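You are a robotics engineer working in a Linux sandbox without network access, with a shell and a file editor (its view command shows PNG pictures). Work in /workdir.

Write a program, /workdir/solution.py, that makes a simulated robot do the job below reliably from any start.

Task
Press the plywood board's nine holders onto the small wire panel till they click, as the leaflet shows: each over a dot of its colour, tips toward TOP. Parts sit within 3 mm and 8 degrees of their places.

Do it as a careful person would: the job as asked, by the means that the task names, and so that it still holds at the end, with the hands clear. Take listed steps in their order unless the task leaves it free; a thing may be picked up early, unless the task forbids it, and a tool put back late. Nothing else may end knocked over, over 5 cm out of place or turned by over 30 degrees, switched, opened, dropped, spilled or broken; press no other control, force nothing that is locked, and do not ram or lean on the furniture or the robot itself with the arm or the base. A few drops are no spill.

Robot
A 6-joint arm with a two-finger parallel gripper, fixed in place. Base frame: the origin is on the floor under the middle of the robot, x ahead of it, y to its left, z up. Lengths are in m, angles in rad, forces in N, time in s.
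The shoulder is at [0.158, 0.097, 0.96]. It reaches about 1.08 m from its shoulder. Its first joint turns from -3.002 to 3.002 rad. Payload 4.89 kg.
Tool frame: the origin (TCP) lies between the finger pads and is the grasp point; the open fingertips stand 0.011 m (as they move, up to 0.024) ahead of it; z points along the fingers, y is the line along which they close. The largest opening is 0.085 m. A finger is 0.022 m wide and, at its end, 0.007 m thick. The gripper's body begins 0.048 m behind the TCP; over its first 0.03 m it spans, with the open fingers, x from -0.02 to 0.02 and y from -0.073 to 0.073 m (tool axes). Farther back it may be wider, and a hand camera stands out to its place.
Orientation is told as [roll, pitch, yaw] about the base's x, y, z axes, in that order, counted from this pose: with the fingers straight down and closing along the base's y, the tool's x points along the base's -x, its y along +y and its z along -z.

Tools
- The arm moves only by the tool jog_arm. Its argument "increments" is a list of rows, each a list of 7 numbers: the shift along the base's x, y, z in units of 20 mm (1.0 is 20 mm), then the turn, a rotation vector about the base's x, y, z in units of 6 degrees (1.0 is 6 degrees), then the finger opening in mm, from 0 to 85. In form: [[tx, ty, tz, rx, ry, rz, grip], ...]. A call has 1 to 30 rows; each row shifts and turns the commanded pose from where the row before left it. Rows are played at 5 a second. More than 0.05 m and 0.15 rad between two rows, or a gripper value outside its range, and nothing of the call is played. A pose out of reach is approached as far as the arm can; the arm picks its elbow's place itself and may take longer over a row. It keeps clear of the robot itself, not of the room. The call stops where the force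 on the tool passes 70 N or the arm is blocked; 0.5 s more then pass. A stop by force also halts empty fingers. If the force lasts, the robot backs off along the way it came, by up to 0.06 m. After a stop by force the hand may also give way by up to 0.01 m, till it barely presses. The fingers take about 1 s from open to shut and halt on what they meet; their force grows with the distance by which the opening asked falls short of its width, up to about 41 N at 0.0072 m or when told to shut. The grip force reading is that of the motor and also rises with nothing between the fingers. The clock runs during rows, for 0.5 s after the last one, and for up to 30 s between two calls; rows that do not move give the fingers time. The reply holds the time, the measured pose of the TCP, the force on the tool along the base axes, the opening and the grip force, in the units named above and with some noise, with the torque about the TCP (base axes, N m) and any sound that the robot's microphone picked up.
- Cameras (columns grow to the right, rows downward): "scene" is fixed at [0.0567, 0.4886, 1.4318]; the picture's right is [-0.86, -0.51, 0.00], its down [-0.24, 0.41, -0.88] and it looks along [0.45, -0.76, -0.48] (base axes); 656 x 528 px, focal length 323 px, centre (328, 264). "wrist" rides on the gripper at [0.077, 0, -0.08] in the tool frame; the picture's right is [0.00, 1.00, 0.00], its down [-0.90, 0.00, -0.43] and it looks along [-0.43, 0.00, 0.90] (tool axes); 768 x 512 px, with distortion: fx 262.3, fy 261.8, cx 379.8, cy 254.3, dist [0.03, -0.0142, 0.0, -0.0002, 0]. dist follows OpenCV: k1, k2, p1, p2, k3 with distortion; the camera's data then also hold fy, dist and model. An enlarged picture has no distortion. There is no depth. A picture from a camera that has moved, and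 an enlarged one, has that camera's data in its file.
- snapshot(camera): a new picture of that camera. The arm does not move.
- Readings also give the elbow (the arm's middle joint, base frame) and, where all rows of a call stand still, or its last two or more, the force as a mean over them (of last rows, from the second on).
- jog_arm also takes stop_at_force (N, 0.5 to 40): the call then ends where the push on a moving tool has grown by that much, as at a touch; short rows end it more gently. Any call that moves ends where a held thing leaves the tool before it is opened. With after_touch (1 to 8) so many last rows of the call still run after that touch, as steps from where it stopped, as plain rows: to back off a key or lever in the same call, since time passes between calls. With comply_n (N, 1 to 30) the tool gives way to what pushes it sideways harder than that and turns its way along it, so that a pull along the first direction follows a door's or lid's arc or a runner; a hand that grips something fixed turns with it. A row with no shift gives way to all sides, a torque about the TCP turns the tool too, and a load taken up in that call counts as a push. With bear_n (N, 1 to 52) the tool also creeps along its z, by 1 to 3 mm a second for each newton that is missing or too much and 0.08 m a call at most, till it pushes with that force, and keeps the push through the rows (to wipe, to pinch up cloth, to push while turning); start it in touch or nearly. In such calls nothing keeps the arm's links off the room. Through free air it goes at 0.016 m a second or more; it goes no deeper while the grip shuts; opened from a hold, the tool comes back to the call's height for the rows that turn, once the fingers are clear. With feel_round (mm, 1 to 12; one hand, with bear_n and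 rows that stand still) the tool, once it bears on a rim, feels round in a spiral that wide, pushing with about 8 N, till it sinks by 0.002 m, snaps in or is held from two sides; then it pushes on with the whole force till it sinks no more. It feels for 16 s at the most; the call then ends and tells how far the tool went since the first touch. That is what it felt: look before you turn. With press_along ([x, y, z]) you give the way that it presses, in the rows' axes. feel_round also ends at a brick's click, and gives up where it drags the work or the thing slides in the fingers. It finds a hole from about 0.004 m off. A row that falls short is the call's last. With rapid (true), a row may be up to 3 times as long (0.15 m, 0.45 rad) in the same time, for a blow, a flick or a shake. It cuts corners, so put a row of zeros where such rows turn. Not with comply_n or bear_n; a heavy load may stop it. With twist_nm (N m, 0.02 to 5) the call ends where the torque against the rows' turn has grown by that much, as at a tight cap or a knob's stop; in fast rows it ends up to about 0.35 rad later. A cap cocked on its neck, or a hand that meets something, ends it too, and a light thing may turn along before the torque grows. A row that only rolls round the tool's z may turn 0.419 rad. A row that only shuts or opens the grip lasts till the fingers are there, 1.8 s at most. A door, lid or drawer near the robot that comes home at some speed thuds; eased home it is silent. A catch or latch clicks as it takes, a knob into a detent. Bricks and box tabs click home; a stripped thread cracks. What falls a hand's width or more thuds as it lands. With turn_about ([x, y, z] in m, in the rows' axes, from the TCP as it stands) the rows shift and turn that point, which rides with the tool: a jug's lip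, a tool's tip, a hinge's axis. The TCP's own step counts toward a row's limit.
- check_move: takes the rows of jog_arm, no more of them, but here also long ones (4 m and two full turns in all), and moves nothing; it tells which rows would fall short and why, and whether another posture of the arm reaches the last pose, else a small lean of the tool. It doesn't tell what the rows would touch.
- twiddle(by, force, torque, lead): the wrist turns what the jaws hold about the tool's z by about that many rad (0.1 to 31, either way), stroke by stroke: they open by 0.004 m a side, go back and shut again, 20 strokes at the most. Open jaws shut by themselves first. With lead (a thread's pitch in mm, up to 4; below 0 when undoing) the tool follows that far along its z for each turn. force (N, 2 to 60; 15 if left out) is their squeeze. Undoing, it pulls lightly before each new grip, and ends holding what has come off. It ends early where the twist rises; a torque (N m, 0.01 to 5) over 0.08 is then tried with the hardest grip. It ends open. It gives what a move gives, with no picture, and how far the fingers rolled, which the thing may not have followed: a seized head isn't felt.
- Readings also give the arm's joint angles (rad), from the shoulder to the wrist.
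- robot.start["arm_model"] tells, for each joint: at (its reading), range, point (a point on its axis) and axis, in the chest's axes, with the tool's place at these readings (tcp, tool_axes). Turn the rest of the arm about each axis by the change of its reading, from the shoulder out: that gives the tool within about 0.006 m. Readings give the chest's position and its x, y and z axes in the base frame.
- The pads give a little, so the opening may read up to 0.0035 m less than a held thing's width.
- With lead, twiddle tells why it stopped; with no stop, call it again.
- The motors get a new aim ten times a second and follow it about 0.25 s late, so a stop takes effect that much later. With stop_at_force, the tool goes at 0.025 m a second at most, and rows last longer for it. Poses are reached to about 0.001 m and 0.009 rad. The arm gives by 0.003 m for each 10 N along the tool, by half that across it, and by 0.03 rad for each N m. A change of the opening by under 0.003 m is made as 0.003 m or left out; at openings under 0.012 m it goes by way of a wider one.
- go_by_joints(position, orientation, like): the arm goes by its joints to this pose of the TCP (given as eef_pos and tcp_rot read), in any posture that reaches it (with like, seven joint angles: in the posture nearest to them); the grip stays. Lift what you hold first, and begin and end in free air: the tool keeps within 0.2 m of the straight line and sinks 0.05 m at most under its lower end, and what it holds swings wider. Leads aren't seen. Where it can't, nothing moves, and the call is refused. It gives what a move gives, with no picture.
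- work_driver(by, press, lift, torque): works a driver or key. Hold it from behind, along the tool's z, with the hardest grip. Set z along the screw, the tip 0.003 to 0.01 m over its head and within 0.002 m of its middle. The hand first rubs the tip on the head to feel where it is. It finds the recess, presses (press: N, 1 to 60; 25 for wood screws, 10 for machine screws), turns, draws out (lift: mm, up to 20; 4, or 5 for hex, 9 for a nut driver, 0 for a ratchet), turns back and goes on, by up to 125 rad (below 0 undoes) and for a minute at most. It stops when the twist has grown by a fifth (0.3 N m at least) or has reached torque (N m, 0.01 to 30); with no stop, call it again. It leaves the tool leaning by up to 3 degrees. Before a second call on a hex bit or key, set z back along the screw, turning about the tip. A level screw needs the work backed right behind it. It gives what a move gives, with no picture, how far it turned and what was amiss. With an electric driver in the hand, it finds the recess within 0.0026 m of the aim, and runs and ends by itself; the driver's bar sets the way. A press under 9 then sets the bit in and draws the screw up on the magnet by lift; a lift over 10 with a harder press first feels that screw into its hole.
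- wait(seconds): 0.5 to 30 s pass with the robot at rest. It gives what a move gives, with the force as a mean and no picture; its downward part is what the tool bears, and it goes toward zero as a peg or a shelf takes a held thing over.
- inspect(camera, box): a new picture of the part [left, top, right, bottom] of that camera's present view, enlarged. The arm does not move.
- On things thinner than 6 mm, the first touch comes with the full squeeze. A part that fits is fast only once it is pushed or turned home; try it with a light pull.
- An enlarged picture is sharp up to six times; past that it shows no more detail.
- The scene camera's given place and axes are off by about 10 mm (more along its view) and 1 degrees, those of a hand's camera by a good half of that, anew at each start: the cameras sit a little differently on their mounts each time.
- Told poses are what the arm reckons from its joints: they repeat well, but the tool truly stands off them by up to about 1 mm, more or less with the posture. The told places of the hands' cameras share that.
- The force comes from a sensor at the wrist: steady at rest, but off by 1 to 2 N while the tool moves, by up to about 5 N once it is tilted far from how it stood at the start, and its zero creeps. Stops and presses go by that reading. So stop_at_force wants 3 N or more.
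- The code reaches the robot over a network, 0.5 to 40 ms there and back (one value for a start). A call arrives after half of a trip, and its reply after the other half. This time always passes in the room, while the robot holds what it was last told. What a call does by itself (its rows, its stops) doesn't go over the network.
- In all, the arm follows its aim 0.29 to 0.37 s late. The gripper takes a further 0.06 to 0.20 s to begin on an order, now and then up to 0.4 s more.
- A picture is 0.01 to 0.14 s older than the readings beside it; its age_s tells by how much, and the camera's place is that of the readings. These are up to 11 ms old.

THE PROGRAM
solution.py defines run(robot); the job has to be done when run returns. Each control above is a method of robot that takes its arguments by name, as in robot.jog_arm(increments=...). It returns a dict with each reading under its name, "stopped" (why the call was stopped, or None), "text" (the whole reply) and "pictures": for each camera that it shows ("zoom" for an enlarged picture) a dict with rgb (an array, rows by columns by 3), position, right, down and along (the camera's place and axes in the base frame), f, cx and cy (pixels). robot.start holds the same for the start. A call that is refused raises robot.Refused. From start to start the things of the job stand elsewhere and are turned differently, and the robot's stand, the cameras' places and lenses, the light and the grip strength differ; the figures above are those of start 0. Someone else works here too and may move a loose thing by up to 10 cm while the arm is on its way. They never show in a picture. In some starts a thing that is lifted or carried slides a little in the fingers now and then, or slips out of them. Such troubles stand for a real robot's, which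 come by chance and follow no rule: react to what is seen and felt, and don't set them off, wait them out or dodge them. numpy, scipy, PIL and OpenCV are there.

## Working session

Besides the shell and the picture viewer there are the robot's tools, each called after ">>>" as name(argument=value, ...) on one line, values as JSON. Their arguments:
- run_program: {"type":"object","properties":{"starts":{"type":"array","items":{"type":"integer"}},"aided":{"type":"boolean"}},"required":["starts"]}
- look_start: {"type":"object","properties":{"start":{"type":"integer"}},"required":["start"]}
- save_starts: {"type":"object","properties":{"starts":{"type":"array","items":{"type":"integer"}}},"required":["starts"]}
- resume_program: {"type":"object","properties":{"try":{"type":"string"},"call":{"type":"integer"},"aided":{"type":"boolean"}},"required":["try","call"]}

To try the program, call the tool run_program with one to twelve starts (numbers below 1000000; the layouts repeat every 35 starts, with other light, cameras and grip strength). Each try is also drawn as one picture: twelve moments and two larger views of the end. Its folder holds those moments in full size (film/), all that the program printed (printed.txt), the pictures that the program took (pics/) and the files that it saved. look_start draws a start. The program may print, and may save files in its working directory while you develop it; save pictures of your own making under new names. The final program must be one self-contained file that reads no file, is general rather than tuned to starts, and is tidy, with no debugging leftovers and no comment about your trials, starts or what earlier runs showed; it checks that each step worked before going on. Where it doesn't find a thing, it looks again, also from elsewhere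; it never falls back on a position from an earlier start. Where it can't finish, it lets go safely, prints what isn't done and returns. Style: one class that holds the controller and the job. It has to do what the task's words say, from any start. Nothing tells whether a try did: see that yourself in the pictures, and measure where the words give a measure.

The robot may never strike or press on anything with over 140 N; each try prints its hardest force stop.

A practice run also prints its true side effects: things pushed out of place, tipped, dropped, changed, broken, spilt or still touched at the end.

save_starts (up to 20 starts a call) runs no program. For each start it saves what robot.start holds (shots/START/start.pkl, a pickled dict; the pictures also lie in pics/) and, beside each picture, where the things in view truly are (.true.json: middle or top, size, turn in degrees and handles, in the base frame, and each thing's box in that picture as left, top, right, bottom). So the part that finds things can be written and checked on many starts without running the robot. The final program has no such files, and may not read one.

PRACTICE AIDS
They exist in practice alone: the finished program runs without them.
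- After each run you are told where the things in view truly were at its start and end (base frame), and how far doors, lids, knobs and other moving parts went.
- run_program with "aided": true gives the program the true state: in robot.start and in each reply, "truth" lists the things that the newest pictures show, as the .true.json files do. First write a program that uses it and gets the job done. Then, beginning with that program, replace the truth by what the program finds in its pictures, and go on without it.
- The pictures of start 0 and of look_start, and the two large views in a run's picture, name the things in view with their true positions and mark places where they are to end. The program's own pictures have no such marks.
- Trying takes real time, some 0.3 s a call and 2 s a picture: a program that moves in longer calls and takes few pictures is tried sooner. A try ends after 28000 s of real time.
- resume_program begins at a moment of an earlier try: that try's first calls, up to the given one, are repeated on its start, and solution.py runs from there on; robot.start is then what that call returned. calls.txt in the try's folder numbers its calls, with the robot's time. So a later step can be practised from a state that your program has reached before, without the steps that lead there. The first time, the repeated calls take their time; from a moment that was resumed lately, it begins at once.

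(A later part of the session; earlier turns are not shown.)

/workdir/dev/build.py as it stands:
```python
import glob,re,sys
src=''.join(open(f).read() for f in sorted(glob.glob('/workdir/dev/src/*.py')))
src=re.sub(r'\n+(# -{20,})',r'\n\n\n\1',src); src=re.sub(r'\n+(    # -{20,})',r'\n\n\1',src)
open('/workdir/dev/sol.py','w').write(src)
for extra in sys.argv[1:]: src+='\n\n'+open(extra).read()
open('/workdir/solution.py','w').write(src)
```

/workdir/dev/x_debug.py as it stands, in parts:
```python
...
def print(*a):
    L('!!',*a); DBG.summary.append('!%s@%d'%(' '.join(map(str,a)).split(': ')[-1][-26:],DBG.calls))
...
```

```bash
cd /workdir; python3 dev/build.py; cat dev/src/10_geometry.py | sed -n 1,62p; cat dev/src/75_plan.py; awk 'length>120' solution.py | wc -l; python3 -m pyflakes solution.py 2>&1 | head; python3 - <<'E'
import re,collections
s=open('/workdir/solution.py').read()
c=collections.Counter(re.findall(r'[A-Za-z_]\w*',s))
print([n for n in re.findall(r'def (\w+)',s)+re.findall(r'^([A-Z_]+) =',s,re.M) if c[n]<2])
print([l.strip() for l in s.split('\n') if re.search(r'truth|pickle|open\(|imwrite|DBG|start \d|run \d',l)])
E
```

```text
"""Press the nine holders onto the wire panel, in the leaflet's order.

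The hand camera finds the panel by its printed dots, which also calibrate the camera's mount.
Each holder is located by fitting its shape to several views.  A holder that lies on its side is
taken with a leaning hand and stood up on the board, then taken from above, pressed onto its wire
crossing until it clicks, and checked with a look.  One that slips out of the fingers is found
again and, if it lies on the panel, threaded out from between the wires.

Poses are 4x4 matrices in the robot's base frame.  The board's frame has its origin on the plywood
under the panel's middle, y toward TOP and z up.  A holder's frame has its origin between the ends
of its legs, y toward its tips and z away from the legs.
"""
from collections import Counter
from functools import cache
from itertools import combinations, cycle, product
from types import SimpleNamespace as Record

import cv2
import numpy as np
from scipy import ndimage
from scipy.optimize import least_squares
from scipy.spatial import ConvexHull
from scipy.spatial.transform import Rotation

MM = 0.001
DEG = np.pi / 180
UP = np.array([0.0, 0.0, 1.0])

# The leaflet's steps: the holder's colour and its wire crossing, in cells from the panel's middle.
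LEAFLET = [("black", -3, 1), ("orange", -1, 1), ("green", 1, 1), ("green", 3, 1),
           ("blue", -2, 0), ("blue", 2, 0), ("white", -3, -1), ("white", 0, -1), ("white", 3, -1)]
NAMES = {"black": "caliper sleeve", "orange": "pliers fork", "green": "long clip hook",
         "blue": "pen loop", "white": "short clip hook"}
PITCH = 36.5 * MM
DOTS = np.array([[column * PITCH, row * PITCH, 0.0] for _, column, row in LEAFLET])
DOT_RADIUS = 13.5 * MM
BOARD_THICKNESS = 9 * MM
SEAT_HEIGHT = 2.2 * MM
SEARCH_AREA = np.array([[-0.43, -0.15], [0.43, 0.23]])
DESK_FRONT = -0.125
SAFE_FRONT = -0.02
HOVER = 35 * MM
TEST_LIFT = 16 * MM
FINGER_ROOM = 9 * MM
PRESS_LIMIT = 55.0


# ---------------------------------------------------------------- geometry

def unit(v):
    return v / (np.linalg.norm(v, axis=-1, keepdims=True) + 1e-12)


def dot(a, b):
    return (a * b).sum(-1)


def frame(position=(0.0, 0.0, 0.0), axes=np.eye(3)):
    """Pose(s) from position(s) and rotation matrices."""
    position, axes = np.asarray(position, float), np.asarray(axes, float)
    pose = np.zeros(np.broadcast_shapes(position.shape[:-1], axes.shape[:-2]) + (4, 4))
    pose[..., :3, :3], pose[..., :3, 3], pose[..., 3, 3] = axes, position, 1.0

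    # ------------------------------------------------------------ choosing grips and places

    def entry(self, poses, widths, openings, terrain):
        """How freely the open hand comes to each pose along its axis, shuts and rises: 0 (not at all) to 3."""
        widths, openings = (np.broadcast_to(values, len(poses)) for values in (widths, openings))
        grade = np.full(len(poses), 3)
        checks = [(poses, openings), (poses, widths), (shifted(poses, HOVER * UP), widths)]
        checks += [(backed_off(poses, back), openings) for back in (5 * MM, 12 * MM, 22 * MM, HOVER)]
        for trial, opening in checks:
            for left in np.array_split(np.flatnonzero(grade), np.count_nonzero(grade) // 250 + 1):
                grade[left] = np.minimum(grade[left], self.clearance(trial[left], opening[left], terrain))
        return grade

    def seat_poses(self, step):
        """The poses in which a step's holder may sit on its crossing."""
        turns = [0.0, np.pi] if holder_shape(LEAFLET[step][0]).symmetric else [0.0]
        return self.board @ frame(DOTS[step] + SEAT_HEIGHT * UP) @ spin(np.array(turns))

    def set_down_pose(self, holder, rest, grip, width, terrain):
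        """A roomy place on the plywood to put the holder down in a resting pose, or None."""
        spots, room = free_spots(terrain)
        upright = rest[2, 2] > 0.9
        here, robot = apply(inverse(self.board), np.array([holder.pose[:3, 3], self.arm.shoulder]))
        way = np.linalg.norm((spots - here)[:, :2], axis=1)
        cost = (way / 0.2 - np.minimum(room, 45 * MM) / (12 * MM) + np.linalg.norm(spots - robot, axis=1) / 0.25
                + np.maximum(SAFE_FRONT - spots[:, 1], 0) / (30 * MM)
                + 2 * sum(np.linalg.norm(spots - spot, axis=1) < 35 * MM for spot in self.poor_spots))
        cost += 3 * ~posture(self.arm, self.board @ frame(spots + 0.08 * UP, HAND_DOWN))[0]
        needed = 20 * MM if upright else holder.shape.height / 2 + 6 * MM
        chosen = [k for k in np.argsort(cost) if room[k] > needed][:40]
        if not chosen:
            return None
        swings = np.arange(-165, 181, 15) * DEG if upright else np.arange(-30, 31, 15) * DEG
        index, swing = grid(chosen, swings).T
        index = index.astype(int)
        toward_robot = np.arctan2(*(robot - spots[index]).T[1::-1])
        centred = shifted(rest, -middle_of(holder.shape, rest) * [1, 1, 0])
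        places = self.board @ frame(spots[index]) @ spin(toward_robot + swing) @ centred
        grade = self.entry(places @ grip, width, width + FINGER_ROOM, terrain)
        effort = np.linalg.norm(posture(self.arm, places @ grip)[1] - posture(self.arm, holder.pose @ grip)[1], axis=1)
        cost = np.where(grade >= 2, cost[index] + 0.2 * effort + (3 - grade) + (0 if upright else abs(swing)), np.inf)
        return places[cost.argmin()] if np.isfinite(cost.min()) else None

    def purposes(self, holder, step, terrain):
        """What can be done with the holder: for each purpose its kind, its resting pose and every grip's cost."""
        table = grip_table(holder.colour)
        options = [("park", None, np.full(len(table.poses), 6.0 + 3 * len(self.poor_spots)))]
        for k, rest in enumerate(holder.shape.rests):
            placed = rest @ table.poses
            fits = (lean(placed) < 61 * DEG) & (hand_height(placed, table.widths + FINGER_ROOM) > 0)
            cost = 1.0 if k == 0 else 3.2 + 3 * len(self.poor_spots) + (rest[2, 2] > 0.15)
            options.append(("move", rest, np.where(fits, cost + 0.3 * (lean(placed) / (45 * DEG)) ** 2, np.inf)))
        if step is not None:
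            aside = np.linalg.norm(table.poses[:, :2, 3], axis=1)
            straight = np.flatnonzero((lean(table.poses) < 11 * DEG) & (aside < 5 * MM) & (table.marks > 0.45))
            widths, cost = table.widths[straight], np.full(len(table.poses), np.inf)
            grade = np.max([self.entry(seat @ table.poses[straight], widths, widths + FINGER_ROOM, terrain)
                            for seat in self.seat_poses(step)], axis=0)
            tip_height = table.poses[straight, 2, 3] - tip_reach(widths)
            cost[straight] = np.where(grade >= 2, 3 * lean(table.poses[straight]) + aside[straight] / (12 * MM)
                                      + tip_height / (40 * MM) + 0.3 * (3 - grade) - 1.5, np.inf)
            options.append(("seat", None, cost))
        return options

    def plan(self, holder, step, terrain):
        """The best next move for a holder: onto the step's crossing, else upright, laid handily or anyhow."""
        table = grip_table(holder.colour)
        picks = holder.pose @ table.poses
        usable = np.flatnonzero(lean(picks) < 61 * DEG)
        tips = apply(inverse(self.board) @ picks[usable], on_both_fingers(TIP_POINTS, table.widths[usable] + 4 * MM))
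        usable = usable[headroom(terrain.fingers[0], tips).min(1) > 0]
        usable = usable[posture(self.arm, picks[usable])[0]]
        picks, grips, widths, marks = picks[usable], table.poses[usable], table.widths[usable], table.marks[usable]
        options = self.purposes(holder, step, terrain)
        costs = np.array([cost[usable] for _, _, cost in options])
        purpose = costs.argmin(0)
        cost = costs.min(0) + 2 * (1 - marks) + 25 * np.maximum(0.15 - marks, 0) + 0.3 * (lean(picks) / (45 * DEG)) ** 2
        for poor in self.poor_grips:
            cost += 0.8 * (abs(apply(picks, TIP_POINTS) - apply(poor, TIP_POINTS)).max((1, 2)) < 6 * MM)
        entries, tried = [], set()
        for batch in np.array_split(np.argsort(cost), len(cost) // 400 + 1):
            for room, penalty in ((FINGER_ROOM, 0.0), (4.5 * MM, 0.4)):
                grade = self.entry(picks[batch], widths[batch], widths[batch] + room, terrain)
                entries += [(cost[k] + penalty + (0, 1.2, 0.3, 0)[g], k, room) for k, g in zip(batch, grade) if g]
            limit = cost[batch[-1]] if len(batch) and cost[batch[-1]] < cost.max() else np.inf
            for total, k, room in sorted(entry for entry in entries if entry[0] <= limit):
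                kind, rest, _ = options[purpose[k]]
                attitude = (purpose[k], *np.round(grips[k, :3, :3], 2).ravel())
                if attitude in tried or (len(tried) > 25 and kind != "park"):
                    continue
                tried.add(attitude)
                move = Record(kind=kind, holder=holder, grip=grips[k], width=widths[k], opening=widths[k] + room,
                              cost=total, mark=marks[k], place=None)
                if kind == "seat":
                    seats = self.seat_poses(step)
                    grade = self.entry(seats @ move.grip, move.width, move.width + FINGER_ROOM, terrain)
                    move.place = seats[np.argmax(grade - abs(posture(self.arm, seats @ move.grip)[1][:, 3]) / 10)]
                elif kind == "move":
                    move.place = self.set_down_pose(holder, rest, move.grip, move.width, terrain)
                if kind == "park" or move.place is not None:
                    return move
        return None

    def pointing_at(self, tips, tilt, roll):
        """Tool poses with the shut fingertips at some places, rolled and leaning away from the robot."""
        outward = unit((tips - self.arm.shoulder) * [1, 1, 0])
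        axes = turn(tilt[:, None] * np.cross(outward, UP)) @ self.board[:3, :3] @ turn(np.outer(roll, UP)) @ HAND_DOWN
        return backed_off(frame(tips, axes), tip_reach(0.0))

    def fingertip_poses(self, points, terrain):
        """Tool poses with the shut fingertips on the highest of some points of the board's frame, best first."""
        top = points[points[:, 2] > points[:, 2].max() - 1.5 * MM].mean(0)
        x, y, roll, tilt = grid(*[np.arange(-6, 7, 3) * MM] * 2, np.arange(0, 360, 30) * DEG, [0, 15 * DEG, 30 * DEG]).T
        tips = np.stack([top[0] + x, top[1] + y, np.full_like(x, points[:, 2].max())], -1)
        tools = self.pointing_at(apply(self.board, tips), tilt, roll)
        cost = np.hypot(x, y) / (6 * MM) + tilt / (15 * DEG) + abs(posture(self.arm, tools)[1][:, 3]) / 10
        cost += sum(abs(tools - poor).max((1, 2)) < 0.01 for poor in self.poor_grips)
        cost[self.entry(shifted(tools, -2 * MM * UP), 0.0, 0.0, terrain) < 2] = np.inf
        return tools[np.argsort(cost)[:min(60, np.isfinite(cost).sum())]]

    def untried_ways(self, holder):
        """Level directions in the board's frame, less those in which the holder has lately failed to move."""
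        directions = turn(np.outer(np.arange(24) * 15 * DEG, UP))[:, 0]
        for pose, tried in self.poor_ways[-4:]:
            if np.linalg.norm(middle_of(holder.shape, pose) - middle_of(holder.shape, holder.pose)) < 6 * MM:
                directions = directions[directions @ self.board[:3, :3].T @ tried < 0.82]
        return directions

    def sliding_ways(self, holder, points, terrain):
        """Ways along which a holder's points can slide toward more room, best first; then mere nudges."""
        room = ndimage.distance_transform_edt(terrain.bare.heights < points[:, 2].min() + 6 * MM) * terrain.bare.cell
        room = Record(heights=-room, origin=terrain.bare.origin, cell=terrain.bare.cell)
        outward = unit((holder.pose[:3, 3] - self.arm.shoulder) * [1, 1, 0])
        directions, ways = self.untried_ways(holder), []
        for way in directions:
            path = points + np.arange(34)[:, None, None] * 3 * MM * way
            caught = (headroom(terrain.bare, path) < -1.5 * MM).mean(1)
            free = np.cumprod((caught <= caught[0] + 0.004) & (path[..., 1].min(1) > DESK_FRONT)).sum()
            for k in range(3, free, 3):
                gain = np.minimum(headroom(room, path[k] * [1, 1, 0]), 25 * MM).mean()
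                loss = 0.02 * k * 3 * MM * (1 + 4 * dot(self.board[:3, :3] @ way, outward))
                ways.append((gain - loss, k * 3 * MM * way))
        chosen = []
        for _, way in sorted(ways, key=lambda item: -item[0]):
            if all(np.linalg.norm(way - other) > 14 * MM for other in chosen):
                chosen.append(way)
        nudges = 12 * MM * self.chance.permutation(directions)[:3]
        return chosen + [way for way in nudges if points[:, 1].min() + way[1] > DESK_FRONT]

    def plan_drag(self, holder, step):
        """A fingertip pose on top of a holder, and a way to slide it to where it is easier to grip."""
        terrain = self.terrain(holder)
        points = apply(inverse(self.board) @ holder.pose, holder.shape.surface[::7])
        tools, moves = self.fingertip_poses(points, terrain), []
        for way in self.sliding_ways(holder, points, terrain):
            way, clear = self.board[:3, :3] @ way, tools
            for share in np.linspace(0.1, 1, 10):
                clear = clear[self.clearance(shifted(clear, share * way - 2 * MM * UP), 0.0, terrain) >= 2]
            if len(clear):
                after = self.plan(Record(**{**vars(holder), "pose": shifted(holder.pose, way)}), step, terrain)
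                moves.append(Record(kind="drag", holder=holder, tool=clear[0], way=way,
                                    cost=3.7 + np.linalg.norm(way) / 0.1 + (after.cost if after else 10.0)))
            if len(moves) >= 4 and (len(moves) >= 20 or min(move.cost for move in moves) < 9.0):
                break
        return min(moves, key=lambda move: move.cost, default=None)

    def plan_push(self, holder):
        """A fingertip pose beside the upper part of a holder, and a way to push it out of a cell of the panel."""
        terrain, moves = self.terrain(holder), []
        points = apply(inverse(self.board) @ holder.pose, holder.shape.surface[::7])
        top, fitted = points[:, 2].max(), DOTS[list(self.seated)]
        upper = points[points[:, 2] > top - 5 * MM].mean(0)
        back, aside, depth, roll, tilt = grid(np.arange(12, 34, 3) * MM, np.array([-4, 0, 4]) * MM,
                                              np.array([4, 7, 10]) * MM, np.arange(4) * np.pi / 2, [0, 12 * DEG]).T
        for way in self.untried_ways(holder):
            tips = upper * [1, 1, 0] + np.stack([-back, aside, top - depth], -1) @ [way, np.cross(UP, way), UP]
            tools = self.pointing_at(apply(self.board, tips), tilt, roll + np.arctan2(way[1], way[0]))
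            stroke = 25 * MM * (way + 0.2 * UP)
            gaps = np.linalg.norm((fitted - points.mean(0) - stroke)[:, :2], axis=1)
            cost = (back + abs(aside) - depth) / (10 * MM) + tilt / (12 * DEG) + self.chance.random()
            cost += 5 * np.exp(-(gaps / (30 * MM)) ** 2).sum()
            left = np.flatnonzero(self.entry(tools, 0.0, 0.0, self.relief) >= 2)
            for share in np.linspace(0.2, 1, 5):
                part = self.board[:3, :3] @ stroke * share
                left = left[self.clearance(shifted(tools[left], part), 0.0, terrain) > 0]
                if share > 0.5 and len(left):
                    k = left[cost[left].argmin()]
                    moves.append(Record(kind="push", holder=holder, tool=tools[k], way=part, cost=cost[k] - 3 * share))
        return min(moves, key=lambda move: move.cost, default=None)

    def way_out(self):
        """Tool poses that thread the held holder out of the panel and raise it a little; none if it lies apart.

        The way is two short moves and a lift, found by keeping the best of ever narrower random trials.
        """
        holder, to_board = self.held, inverse(self.board)
        start, grip = to_board @ self.pose @ holder.in_hand, inverse(holder.in_hand)
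        centre = middle_of(holder.shape, start)
        fitted = [apply(to_board @ other.pose, other.shape.edges) for other in self.seated.values()]
        rods = np.vstack([RODS, *(np.pad(points, ((0, 0), (0, 1))) for points in fitted)])
        reach = np.linalg.norm(rods[:, None, :2] - apply(start, holder.shape.probes)[:, :2], axis=2).min(1)
        if reach.min() > 6 * MM:
            return []
        rods, share = rods[reach < 14 * MM], np.arange(1, 7)[:, None] / 6
        longest = np.repeat([10 * MM, 30 * DEG], 3)
        best = np.zeros((1, 2, 6))
        for round_ in range(12):
            trials = best[self.chance.integers(len(best), size=200)]
            trials = np.concatenate([best, trials + 0.35 * 0.85 ** round_ * self.chance.normal(size=trials.shape)])
            trials /= np.maximum(np.linalg.norm(trials, axis=2, keepdims=True), 1)
            first, second = np.split(trials * longest, 2, axis=1)
            lift = np.maximum(TEST_LIFT - (first + second)[..., 2:3], 5 * MM) * np.r_[UP, 0, 0, 0]
            steps = np.hstack([first * share, first + second * share, first + second + lift * share])
            poses = nudged(start, centre, steps)
            gap = np.stack([gap_to_rods(holder.shape, pose, rods) for pose in np.swapaxes(poses, 0, 1)], 1)
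            gap = np.minimum(gap, apply(poses, holder.shape.corners)[..., 2].min(-1) + MM)
            tight = np.maximum(1.2 - gap / MM, 0) ** 2
            tools = self.board @ poses @ grip
            cost = 0.3 * tight.max(1) + tight.mean(1) + 0.1 * np.linalg.norm(trials, axis=2).sum(1)
            cost += 10 * sum(self.clearance(tools[:, k], holder.width, spare=0.0) == 0 for k in (5, 11))
            best = trials[np.argsort(cost)[:12]]
        return list(tools[cost.argmin()])
0
python3.13: No module named pyflakes
['__init__', 'run']
[]
```

```bash
cd /workdir; python3 dev/build.py; md5sum solution.py; cp solution.py dev/final_v1.py
```

```text
9800b82df14f7dc780c2c9595d12e90a  solution.py
```

>>> run_program(starts=[20,21,22,23,24])

```text
start 20: the program ran to its end; ended at 1320 s after 787 calls; force stops 0; side effects: none; picture: runs/037_start20/film.png
truly, at the start (base frame, m): caliper sleeve middle [0.714, 0.204, 0.878], turned 52.0 degrees; pliers fork middle [0.587, -0.284, 0.872], turned 16.0 degrees; long clip hook middle [0.593, 0.195, 0.868], turned 7.0 degrees; long clip hook middle [0.626, -0.345, 0.878], turned -155.0 degrees; pen loop middle [0.781, -0.294, 0.878], turned -27.0 degrees; pen loop middle [0.64, 0.171, 0.878], turned 43.0 degrees; short clip hook middle [0.702, 0.129, 0.878], turned -94.0 degrees; short clip hook middle [0.704, -0.347, 0.878], turned -28.0 degrees; short clip hook middle [0.693, -0.278, 0.878], turned -114.0 degrees; tool panel leaflet middle [0.754, -0.621, 0.993], turned -110.0 degrees
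truly, at the end (base frame, m): caliper sleeve middle [0.737, 0.039, 0.884], turned 90.0 degrees; pliers fork middle [0.737, -0.034, 0.894], turned -90.0 degrees; long clip hook middle [0.737, -0.18, 0.9], turned -90.0 degrees; long clip hook middle [0.737, -0.107, 0.9], turned -90.0 degrees; pen loop middle [0.701, -0.143, 0.889], turned 90.0 degrees; pen loop middle [0.701, 0.003, 0.889], turned -90.0 degrees; short clip hook middle [0.664, -0.07, 0.888], turned -90.0 degrees; short clip hook middle [0.664, -0.18, 0.888], turned -90.0 degrees; short clip hook middle [0.664, 0.039, 0.888], turned -89.0 degrees; small wire panel middle [0.701, -0.07, 0.879], turned -90.0 degrees; tool panel project board middle [0.705, -0.07, 0.876], turned -90.0 degrees; printed hook middle [0.881, -0.066, 0.864], turned -140.0 degrees; thick printed peg middle [0.855, 0.005, 0.875], turned -90.0 degrees; printed peg middle [0.87, 0.055, 0.875], turned -90.0 degrees; printed test cube middle [0.96, -0.085, 0.87], turned -75.0 degrees; bench scale middle [0.965, -0.25, 0.869], turned -90.0 degrees
truly, parts that move: bench scale tare button slides from 0 (shut) to 2 (open) mm: -0 at the start, -0 to -0 on the way, -0 at the end
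All nine holders are pressed home.

start 21: the program ran to its end; ended at 1665 s after 969 calls; force stops 0; side effects: none; picture: runs/037_start21/film.png
truly, at the start (base frame, m): caliper sleeve middle [0.466, -0.524, 0.878], turned 130.0 degrees; pliers fork middle [0.198, -0.884, 0.877], turned 179.0 degrees; long clip hook middle [0.526, -0.578, 0.877], turned -137.0 degrees; long clip hook middle [0.098, -0.853, 0.877], turned -127.0 degrees; pen loop middle [0.185, -0.823, 0.878], turned 115.0 degrees; pen loop middle [0.417, -0.497, 0.878], turned -76.0 degrees; short clip hook middle [0.51, -0.645, 0.869], turned 49.0 degrees; short clip hook middle [0.127, -0.792, 0.885], turned -135.0 degrees; short clip hook middle [0.393, -0.759, 0.868], turned -136.0 degrees; small wire panel middle [0.305, -0.687, 0.879], turned -135.0 degrees; tool panel project board middle [0.308, -0.689, 0.876], turned -135.0 degrees; thick printed peg middle [0.467, -0.742, 0.875], turned -135.0 degrees; printed peg middle [0.513, -0.718, 0.875], turned -135.0 degrees; printed hook middle [0.435, -0.811, 0.864], turned 175.0 degrees; index card middle [0.612, -0.633, 0.861], turned -139.0 degrees
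truly, at the end (base frame, m): caliper sleeve middle [0.408, -0.635, 0.884], turned -135.0 degrees; pliers fork middle [0.357, -0.686, 0.894], turned -135.0 degrees; long clip hook middle [0.254, -0.79, 0.9], turned -135.0 degrees; long clip hook middle [0.305, -0.738, 0.9], turned -134.0 degrees; pen loop middle [0.254, -0.738, 0.889], turned -135.0 degrees; pen loop middle [0.357, -0.635, 0.889], turned 45.0 degrees; short clip hook middle [0.279, -0.661, 0.888], turned -135.0 degrees; short clip hook middle [0.356, -0.583, 0.888], turned -135.0 degrees; short clip hook middle [0.202, -0.738, 0.888], turned -135.0 degrees; small wire panel middle [0.305, -0.687, 0.879], turned -135.0 degrees; tool panel project board middle [0.308, -0.689, 0.876], turned -135.0 degrees; bench scale tare button middle [0.265, -0.979, 0.879], slid to -0.0 (shut 0.0, open 0.002); printed hook middle [0.435, -0.811, 0.864], turned 175.0 degrees; thick printed peg middle [0.467, -0.742, 0.875], turned -135.0 degrees; filament scrap middle [0.216, -1.033, 0.861], turned -105.0 degrees; printed peg middle [0.513, -0.718, 0.875], turned -135.0 degrees
truly, parts that move: bench scale tare button slides from 0 (shut) to 2 (open) mm: -0 at the start, -0 to -0 on the way, -0 at the end; printer file button slides from 0 (shut) to 2 (open) mm: -0 at the start, -0 to -0 on the way, -0 at the end
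Setback: something lies where the holder was to be put down
something lies where the holder was to be put down
Setback: the long clip hook slipped out of the fingers
Setback: the long clip hook slipped out of the fingers
Setback: the pen loop is no longer where it was
Setback: the short clip hook slipped out of the fingers
Setback: the short clip hook slipped out of the fingers
All nine holders are pressed home.

start 22: the program ran to its end; ended at 1268 s after 729 calls; force stops 0; side effects: none; picture: runs/037_start22/film.png
truly, at the start (base frame, m): caliper sleeve middle [0.886, 0.35, 0.869], turned -151.0 degrees; pliers fork middle [0.929, -0.149, 0.879], turned 57.0 degrees; long clip hook middle [0.872, 0.2, 0.877], turned -28.0 degrees; long clip hook middle [0.871, -0.2, 0.877], turned -166.0 degrees; pen loop middle [0.907, -0.232, 0.886], turned -90.0 degrees; pen loop middle [0.9, 0.292, 0.878], turned -68.0 degrees; short clip hook middle [0.747, 0.113, 0.874], turned -168.0 degrees; short clip hook middle [0.841, -0.252, 0.878], turned -178.0 degrees; short clip hook middle [0.865, -0.152, 0.878], turned 38.0 degrees
truly, at the end (base frame, m): caliper sleeve middle [0.888, 0.139, 0.884], turned 90.0 degrees; pliers fork middle [0.887, 0.066, 0.894], turned -90.0 degrees; long clip hook middle [0.887, -0.08, 0.9], turned -90.0 degrees; long clip hook middle [0.887, -0.007, 0.9], turned -90.0 degrees; pen loop middle [0.851, 0.103, 0.889], turned -90.0 degrees; pen loop middle [0.851, -0.043, 0.889], turned -90.0 degrees; short clip hook middle [0.815, 0.139, 0.888], turned -90.0 degrees; short clip hook middle [0.814, 0.03, 0.888], turned -90.0 degrees; short clip hook middle [0.814, -0.08, 0.888], turned -90.0 degrees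; small wire panel middle [0.851, 0.03, 0.879], turned -90.0 degrees; tool panel project board middle [0.855, 0.03, 0.876], turned -90.0 degrees; bench scale tare button middle [1.029, -0.205, 0.879], slid to -0.0 (shut 0.0, open 0.002); printed hook middle [1.031, 0.034, 0.864], turned -140.0 degrees; thick printed peg middle [1.005, 0.105, 0.875], turned -90.0 degrees; filament scrap middle [1.033, -0.278, 0.861], turned -60.0 degrees; printed peg middle [1.02, 0.155, 0.875], turned -90.0 degrees
truly, parts that move: bench scale tare button slides from 0 (shut) to 2 (open) mm: -0 at the start, -0 to -0 on the way, -0 at the end; print bed slides from -32 (shut) to 32 (open) mm: -0 at the start, -0 to -0 on the way, -0 at the end; printer file button slides from 0 (shut) to 2 (open) mm: -0 at the start, -0 to -0 on the way, -0 at the end
All nine holders are pressed home.

start 23: the program ran to its end; ended at 1411 s after 822 calls; force stops 0; side effects: none; picture: runs/037_start23/film.png
truly, at the start (base frame, m): caliper sleeve middle [0.636, 0.092, 0.869], turned -164.0 degrees; pliers fork middle [0.784, -0.203, 0.877], turned 104.0 degrees; long clip hook middle [0.639, 0.06, 0.874], turned 180.0 degrees; long clip hook middle [0.729, -0.304, 0.878], turned -167.0 degrees; pen loop middle [0.769, -0.257, 0.878], turned -146.0 degrees; pen loop middle [0.757, 0.25, 0.878], turned 13.0 degrees; short clip hook middle [0.81, 0.155, 0.878], turned 167.0 degrees; short clip hook middle [0.838, -0.23, 0.878], turned 19.0 degrees; short clip hook middle [0.631, -0.245, 0.869], turned -84.0 degrees; small wire panel middle [0.751, -0.02, 0.879], turned -90.0 degrees; tool panel project board middle [0.755, -0.02, 0.876], turned -90.0 degrees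; tool panel leaflet middle [0.804, -0.571, 0.993], turned -110.0 degrees; bench scale tare button middle [0.929, -0.255, 0.879], slid to -0.0 (shut 0.0, open 0.002)
truly, at the end (base frame, m): caliper sleeve middle [0.787, 0.09, 0.884], turned 90.0 degrees; pliers fork middle [0.787, 0.017, 0.894], turned -90.0 degrees; long clip hook middle [0.788, -0.056, 0.9], turned -90.0 degrees; long clip hook middle [0.788, -0.129, 0.9], turned -91.0 degrees; pen loop middle [0.751, 0.053, 0.889], turned 90.0 degrees; pen loop middle [0.751, -0.093, 0.889], turned 90.0 degrees; short clip hook middle [0.714, 0.09, 0.888], turned -90.0 degrees; short clip hook middle [0.715, -0.129, 0.888], turned -90.0 degrees; short clip hook middle [0.714, -0.02, 0.888], turned -90.0 degrees; small wire panel middle [0.751, -0.02, 0.879], turned -90.0 degrees; tool panel project board middle [0.755, -0.02, 0.876], turned -90.0 degrees; printed hook middle [0.931, -0.016, 0.864], turned -140.0 degrees; thick printed peg middle [0.905, 0.055, 0.875], turned -90.0 degrees; filament scrap middle [0.933, -0.328, 0.861], turned -60.0 degrees; bench scale middle [1.015, -0.2, 0.869], turned -90.0 degrees; printed test cube middle [1.01, -0.035, 0.87], turned -75.0 degrees
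truly, parts that move: bench scale tare button slides from 0 (shut) to 2 (open) mm: -0 at the start, -0 to -0 on the way, -0 at the end; print head slides from 0 (shut) to 100 (open) mm: 90 at the start, 90 to 90 on the way, 90 at the end
All nine holders are pressed home.

start 24: the program ran to its end; ended at 1378 s after 791 calls; force stops 0; side effects: none; picture: runs/037_start24/film.png
truly, at the start (base frame, m): caliper sleeve middle [0.675, 0.344, 0.869], turned -179.0 degrees; pliers fork middle [0.818, -0.066, 0.872], turned -179.0 degrees; long clip hook middle [0.773, 0.247, 0.877], turned -103.0 degrees; long clip hook middle [0.591, 0.008, 0.868], turned 92.0 degrees; pen loop middle [0.673, -0.18, 0.878], turned -177.0 degrees; pen loop middle [0.635, 0.278, 0.878], turned 88.0 degrees; short clip hook middle [0.712, 0.341, 0.869], turned 4.0 degrees; short clip hook middle [0.816, -0.019, 0.869], turned 101.0 degrees; short clip hook middle [0.709, -0.144, 0.878], turned 123.0 degrees; small wire panel middle [0.701, 0.03, 0.879], turned -90.0 degrees
truly, at the end (base frame, m): caliper sleeve middle [0.737, 0.14, 0.884], turned 90.0 degrees; pliers fork middle [0.737, 0.067, 0.894], turned -90.0 degrees; long clip hook middle [0.738, -0.079, 0.9], turned -90.0 degrees; long clip hook middle [0.737, -0.006, 0.9], turned -90.0 degrees; pen loop middle [0.701, -0.043, 0.889], turned 90.0 degrees; pen loop middle [0.701, 0.103, 0.889], turned 90.0 degrees; short clip hook middle [0.664, 0.03, 0.888], turned -90.0 degrees; short clip hook middle [0.665, -0.079, 0.888], turned -90.0 degrees; short clip hook middle [0.664, 0.14, 0.888], turned -90.0 degrees; small wire panel middle [0.701, 0.03, 0.879], turned -90.0 degrees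; tool panel project board middle [0.705, 0.03, 0.876], turned -90.0 degrees; bench scale tare button middle [0.879, -0.205, 0.879], slid to -0.0 (shut 0.0, open 0.002); printed hook middle [0.881, 0.034, 0.864], turned -140.0 degrees; thick printed peg middle [0.855, 0.105, 0.875], turned -90.0 degrees; filament scrap middle [0.883, -0.278, 0.861], turned -60.0 degrees; printed peg middle [0.87, 0.155, 0.875], turned -90.0 degrees
truly, parts that move: bench scale tare button slides from 0 (shut) to 2 (open) mm: -0 at the start, -0 to -0 on the way, -0 at the end
All nine holders are pressed home.
```

```bash
cd /workdir; ls runs/037_start21/film
```

```text
00_0s.png
01_43s.png
02_125s.png
03_175s.png
04_245s.png
05_387s.png
06_564s.png
07_866s.png
08_1011s.png
09_1188s.png
10_1461s.png
11_1665s.png
```

View /workdir/runs/037_start21/film.png

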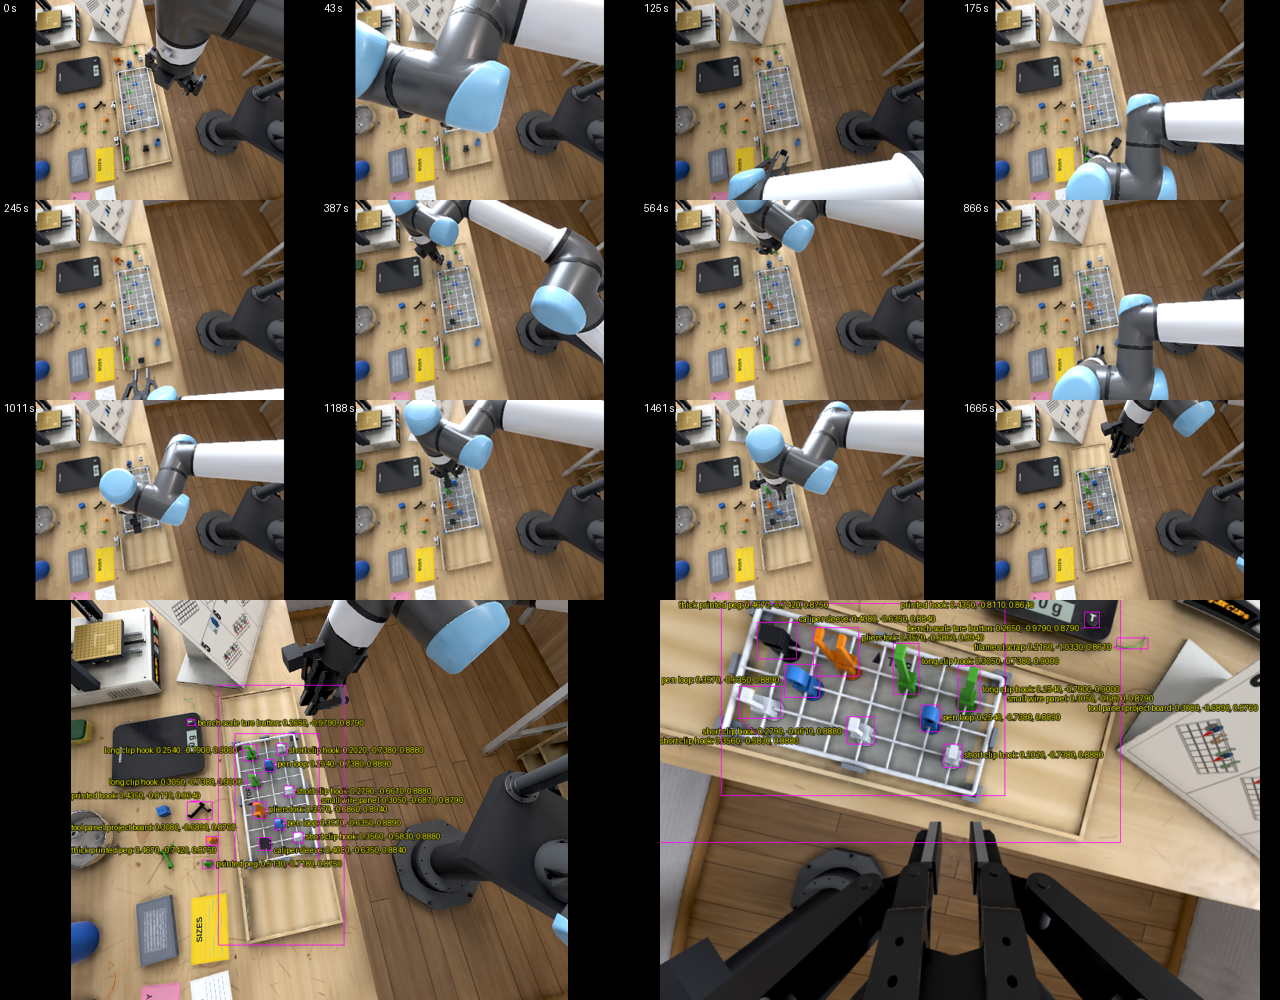

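>>> run_program(starts=[25,26,27,28,29])

```text
start 25: the program ran to its end; ended at 1191 s after 749 calls; force stops 0; side effects: none; picture: runs/038_start25/film.png
truly, at the start (base frame, m): caliper sleeve middle [0.684, 0.179, 0.869], turned -80.0 degrees; pliers fork middle [0.829, -0.099, 0.877], turned -9.0 degrees; long clip hook middle [0.877, 0.29, 0.877], turned -86.0 degrees; long clip hook middle [0.753, -0.111, 0.877], turned -146.0 degrees; pen loop middle [0.875, -0.105, 0.878], turned 129.0 degrees; pen loop middle [0.86, 0.389, 0.876], turned 0.0 degrees; short clip hook middle [0.724, 0.314, 0.878], turned -137.0 degrees; short clip hook middle [0.872, -0.196, 0.878], turned 130.0 degrees; short clip hook middle [0.787, -0.114, 0.878], turned -150.0 degrees; tool panel leaflet middle [0.861, -0.47, 0.993], turned -111.0 degrees
truly, at the end (base frame, m): caliper sleeve middle [0.837, 0.189, 0.884], turned 90.0 degrees; pliers fork middle [0.837, 0.116, 0.894], turned -90.0 degrees; long clip hook middle [0.837, -0.03, 0.9], turned -89.0 degrees; long clip hook middle [0.837, 0.043, 0.9], turned -89.0 degrees; pen loop middle [0.801, 0.007, 0.889], turned 90.0 degrees; pen loop middle [0.801, 0.153, 0.889], turned 90.0 degrees; short clip hook middle [0.764, -0.03, 0.888], turned -90.0 degrees; short clip hook middle [0.764, 0.08, 0.888], turned -90.0 degrees; short clip hook middle [0.764, 0.189, 0.888], turned -90.0 degrees; small wire panel middle [0.801, 0.08, 0.879], turned -90.0 degrees; tool panel project board middle [0.805, 0.08, 0.876], turned -90.0 degrees; bench scale tare button middle [0.979, -0.155, 0.879], slid to -0.0 (shut 0.0, open 0.002); printed hook middle [0.981, 0.084, 0.864], turned -140.0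 degrees; thick printed peg middle [0.955, 0.155, 0.875], turned -90.0 degrees; filament scrap middle [0.983, -0.228, 0.861], turned -60.0 degrees; bench scale middle [1.065, -0.1, 0.869], turned -90.0 degrees
truly, parts that move: bench scale tare button slides from 0 (shut) to 2 (open) mm: -0 at the start, -0 to -0 on the way, -0 at the end; print bed slides from -32 (shut) to 32 (open) mm: -0 at the start, -0 to -0 on the way, -0 at the end
All nine holders are pressed home.

start 26: the program ran to its end; ended at 1331 s after 818 calls; force stops 0; side effects: none; picture: runs/038_start26/film.png
truly, at the start (base frame, m): caliper sleeve middle [0.795, 0.295, 0.881], turned 0.0 degrees; pliers fork middle [0.824, -0.196, 0.877], turned -47.0 degrees; long clip hook middle [0.73, 0.248, 0.877], turned 18.0 degrees; long clip hook middle [0.88, -0.108, 0.868], turned 97.0 degrees; pen loop middle [0.701, -0.206, 0.878], turned -43.0 degrees; pen loop middle [0.81, 0.261, 0.878], turned 117.0 degrees; short clip hook middle [0.743, 0.34, 0.874], turned 93.0 degrees; short clip hook middle [0.775, -0.212, 0.878], turned -126.0 degrees; short clip hook middle [0.727, -0.25, 0.878], turned 175.0 degrees; small wire panel middle [0.751, 0.03, 0.879], turned -90.0 degrees; tool panel project board middle [0.755, 0.03, 0.876], turned -90.0 degrees
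truly, at the end (base frame, m): caliper sleeve middle [0.787, 0.14, 0.884], turned 90.0 degrees; pliers fork middle [0.787, 0.067, 0.894], turned -90.0 degrees; long clip hook middle [0.787, -0.006, 0.9], turned -90.0 degrees; long clip hook middle [0.787, -0.079, 0.9], turned -90.0 degrees; pen loop middle [0.751, 0.103, 0.889], turned -90.0 degrees; pen loop middle [0.751, -0.043, 0.889], turned -90.0 degrees; short clip hook middle [0.714, 0.14, 0.888], turned -90.0 degrees; short clip hook middle [0.714, 0.03, 0.888], turned -90.0 degrees; short clip hook middle [0.714, -0.079, 0.888], turned -91.0 degrees; small wire panel middle [0.751, 0.03, 0.879], turned -90.0 degrees; tool panel project board middle [0.755, 0.03, 0.876], turned -90.0 degrees; bench scale tare button middle [0.929, -0.205, 0.879], slid to -0.0 (shut 0.0, open 0.002); printed hook middle [0.931, 0.034, 0.864], turned -140.0 degrees; thick printed peg middle [0.905, 0.105, 0.875], turned -90.0 degrees; filament scrap middle [0.933, -0.278, 0.861], turned -60.0 degrees; printed peg middle [0.92, 0.155, 0.875], turned -90.0 degrees
truly, parts that move: bench scale tare button slides from 0 (shut) to 2 (open) mm: -0 at the start, -0 to -0 on the way, -0 at the end; print bed slides from -32 (shut) to 32 (open) mm: -0 at the start, -0 to -0 on the way, -0 at the end
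Setback: the pliers fork slipped out of the fingers
Setback: the long clip hook slipped out of the fingers
All nine holders are pressed home.

start 27: the program ran to its end; ended at 1402 s after 840 calls; force stops 0; side effects: none; picture: runs/038_start27/film.png
truly, at the start (base frame, m): caliper sleeve middle [0.901, 0.207, 0.878], turned -138.0 degrees; pliers fork middle [0.779, -0.243, 0.877], turned 21.0 degrees; long clip hook middle [0.845, 0.257, 0.878], turned 88.0 degrees; long clip hook middle [0.785, -0.301, 0.878], turned 173.0 degrees; pen loop middle [0.939, -0.27, 0.879], turned 20.0 degrees; pen loop middle [0.743, 0.02, 0.869], turned -174.0 degrees; short clip hook middle [0.883, 0.164, 0.878], turned 27.0 degrees; short clip hook middle [0.86, -0.294, 0.878], turned -5.0 degrees; short clip hook middle [0.839, -0.234, 0.878], turned -63.0 degrees
truly, at the end (base frame, m): caliper sleeve middle [0.887, 0.09, 0.884], turned -90.0 degrees; pliers fork middle [0.887, 0.017, 0.894], turned -90.0 degrees; long clip hook middle [0.887, -0.056, 0.9], turned -90.0 degrees; long clip hook middle [0.887, -0.129, 0.9], turned -90.0 degrees; pen loop middle [0.851, 0.053, 0.889], turned 90.0 degrees; pen loop middle [0.851, -0.093, 0.889], turned 90.0 degrees; short clip hook middle [0.814, 0.09, 0.888], turned -90.0 degrees; short clip hook middle [0.814, -0.129, 0.888], turned -90.0 degrees; short clip hook middle [0.814, -0.02, 0.888], turned -90.0 degrees; small wire panel middle [0.851, -0.02, 0.879], turned -90.0 degrees; tool panel project board middle [0.855, -0.02, 0.876], turned -90.0 degrees; printed hook middle [1.031, -0.016, 0.864], turned -140.0 degrees; thick printed peg middle [1.005, 0.055, 0.875], turned -90.0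 degrees; bench scale tare button middle [1.029, -0.255, 0.879], slid to -0.0 (shut 0.0, open 0.002); printed test cube middle [1.11, -0.035, 0.87], turned -75.0 degrees; bench scale middle [1.115, -0.2, 0.869], turned -90.0 degrees
truly, parts that move: bench scale tare button slides from 0 (shut) to 2 (open) mm: -0 at the start, -0 to -0 on the way, -0 at the end; printer file button slides from 0 (shut) to 2 (open) mm: -0 at the start, -0 to -0 on the way, -0 at the end; printer heat button slides from 0 (shut) to 2 (open) mm: -0 at the start, -0 to -0 on the way, -0 at the end
All nine holders are pressed home.

start 28: the program ran to its end; ended at 1542 s after 931 calls; force stops 0; side effects: none; picture: runs/038_start28/film.png
truly, at the start (base frame, m): caliper sleeve middle [0.903, 0.29, 0.878], turned 85.0 degrees; pliers fork middle [0.937, -0.251, 0.879], turned 70.0 degrees; long clip hook middle [0.831, 0.297, 0.878], turned 83.0 degrees; long clip hook middle [0.783, -0.083, 0.868], turned -114.0 degrees; pen loop middle [0.887, -0.24, 0.878], turned 63.0 degrees; pen loop middle [0.889, 0.247, 0.878], turned 123.0 degrees; short clip hook middle [0.796, 0.052, 0.869], turned -87.0 degrees; short clip hook middle [0.925, -0.163, 0.878], turned 126.0 degrees; short clip hook middle [0.96, -0.213, 0.878], turned 91.0 degrees; small wire panel middle [0.901, 0.03, 0.879], turned -90.0 degrees; tool panel project board middle [0.905, 0.03, 0.876], turned -90.0 degrees
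truly, at the end (base frame, m): caliper sleeve middle [0.937, 0.139, 0.884], turned 90.0 degrees; pliers fork middle [0.937, 0.066, 0.894], turned -90.0 degrees; long clip hook middle [0.937, -0.08, 0.9], turned -90.0 degrees; long clip hook middle [0.937, -0.007, 0.9], turned -90.0 degrees; pen loop middle [0.901, -0.043, 0.889], turned 90.0 degrees; pen loop middle [0.901, 0.103, 0.889], turned -91.0 degrees; short clip hook middle [0.864, -0.08, 0.888], turned -90.0 degrees; short clip hook middle [0.864, 0.139, 0.888], turned -90.0 degrees; short clip hook middle [0.864, 0.03, 0.888], turned -90.0 degrees; small wire panel middle [0.901, 0.03, 0.879], turned -90.0 degrees; tool panel project board middle [0.905, 0.03, 0.876], turned -90.0 degrees; bench scale tare button middle [1.079, -0.205, 0.879], slid to -0.0 (shut 0.0, open 0.002); printed hook middle [1.081, 0.034, 0.864], turned -140.0 degrees; thick printed peg middle [1.055, 0.105, 0.875], turned -90.0 degrees; filament scrap middle [1.083, -0.278, 0.861], turned -60.0 degrees; printed peg middle [1.07, 0.155, 0.875], turned -90.0 degrees
truly, parts that move: bench scale tare button slides from 0 (shut) to 2 (open) mm: -0 at the start, -0 to -0 on the way, -0 at the end; print bed slides from -32 (shut) to 32 (open) mm: -0 at the start, -0 to -0 on the way, -0 at the end
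Setback: the long clip hook slipped out of the fingers
Setback: the pen loop slipped out of the fingers
All nine holders are pressed home.

start 29: the program ran to its end; ended at 1327 s after 786 calls; force stops 0; side effects: none; picture: runs/038_start29/film.png
truly, at the start (base frame, m): caliper sleeve middle [0.681, 0.231, 0.878], turned 4.0 degrees; pliers fork middle [0.742, -0.204, 0.877], turned 99.0 degrees; long clip hook middle [0.739, 0.313, 0.878], turned 15.0 degrees; long clip hook middle [0.62, -0.227, 0.877], turned 90.0 degrees; pen loop middle [0.816, -0.168, 0.869], turned -179.0 degrees; pen loop middle [0.634, 0.216, 0.878], turned -140.0 degrees; short clip hook middle [0.624, 0.258, 0.878], turned -165.0 degrees; short clip hook middle [0.689, -0.251, 0.878], turned -147.0 degrees; short clip hook middle [0.705, -0.202, 0.885], turned 0.0 degrees; small wire panel middle [0.701, 0.03, 0.879], turned -90.0 degrees; tool panel project board middle [0.705, 0.03, 0.876], turned -90.0 degrees
truly, at the end (base frame, m): caliper sleeve middle [0.738, 0.14, 0.884], turned -90.0 degrees; pliers fork middle [0.738, 0.067, 0.894], turned -90.0 degrees; long clip hook middle [0.737, -0.006, 0.9], turned -90.0 degrees; long clip hook middle [0.737, -0.079, 0.9], turned -90.0 degrees; pen loop middle [0.701, -0.043, 0.889], turned 90.0 degrees; pen loop middle [0.701, 0.103, 0.889], turned 90.0 degrees; short clip hook middle [0.664, 0.03, 0.888], turned -90.0 degrees; short clip hook middle [0.664, -0.079, 0.888], turned -90.0 degrees; short clip hook middle [0.665, 0.14, 0.888], turned -90.0 degrees; small wire panel middle [0.701, 0.03, 0.879], turned -90.0 degrees; tool panel project board middle [0.705, 0.03, 0.876], turned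 -90.0 degrees; bench scale tare button middle [0.879, -0.205, 0.879], slid to -0.0 (shut 0.0, open 0.002); printed hook middle [0.881, 0.034, 0.864], turned -140.0 degrees; thick printed peg middle [0.855, 0.105, 0.875], turned -90.0 degrees; filament scrap middle [0.883, -0.278, 0.861], turned -60.0 degrees; printed peg middle [0.87, 0.155, 0.875], turned -90.0 degrees
truly, parts that move: bench scale tare button slides from 0 (shut) to 2 (open) mm: -0 at the start, -0 to -0 on the way, -0 at the end; printer file button slides from 0 (shut) to 2 (open) mm: -0 at the start, -0 to -0 on the way, -0 at the end; printer heat button slides from 0 (shut) to 2 (open) mm: -0 at the start, -0 to -0 on the way, -0 at the end
Setback: the short clip hook is no longer where it was
Setback: the long clip hook slipped out of the fingers
All nine holders are pressed home.
```

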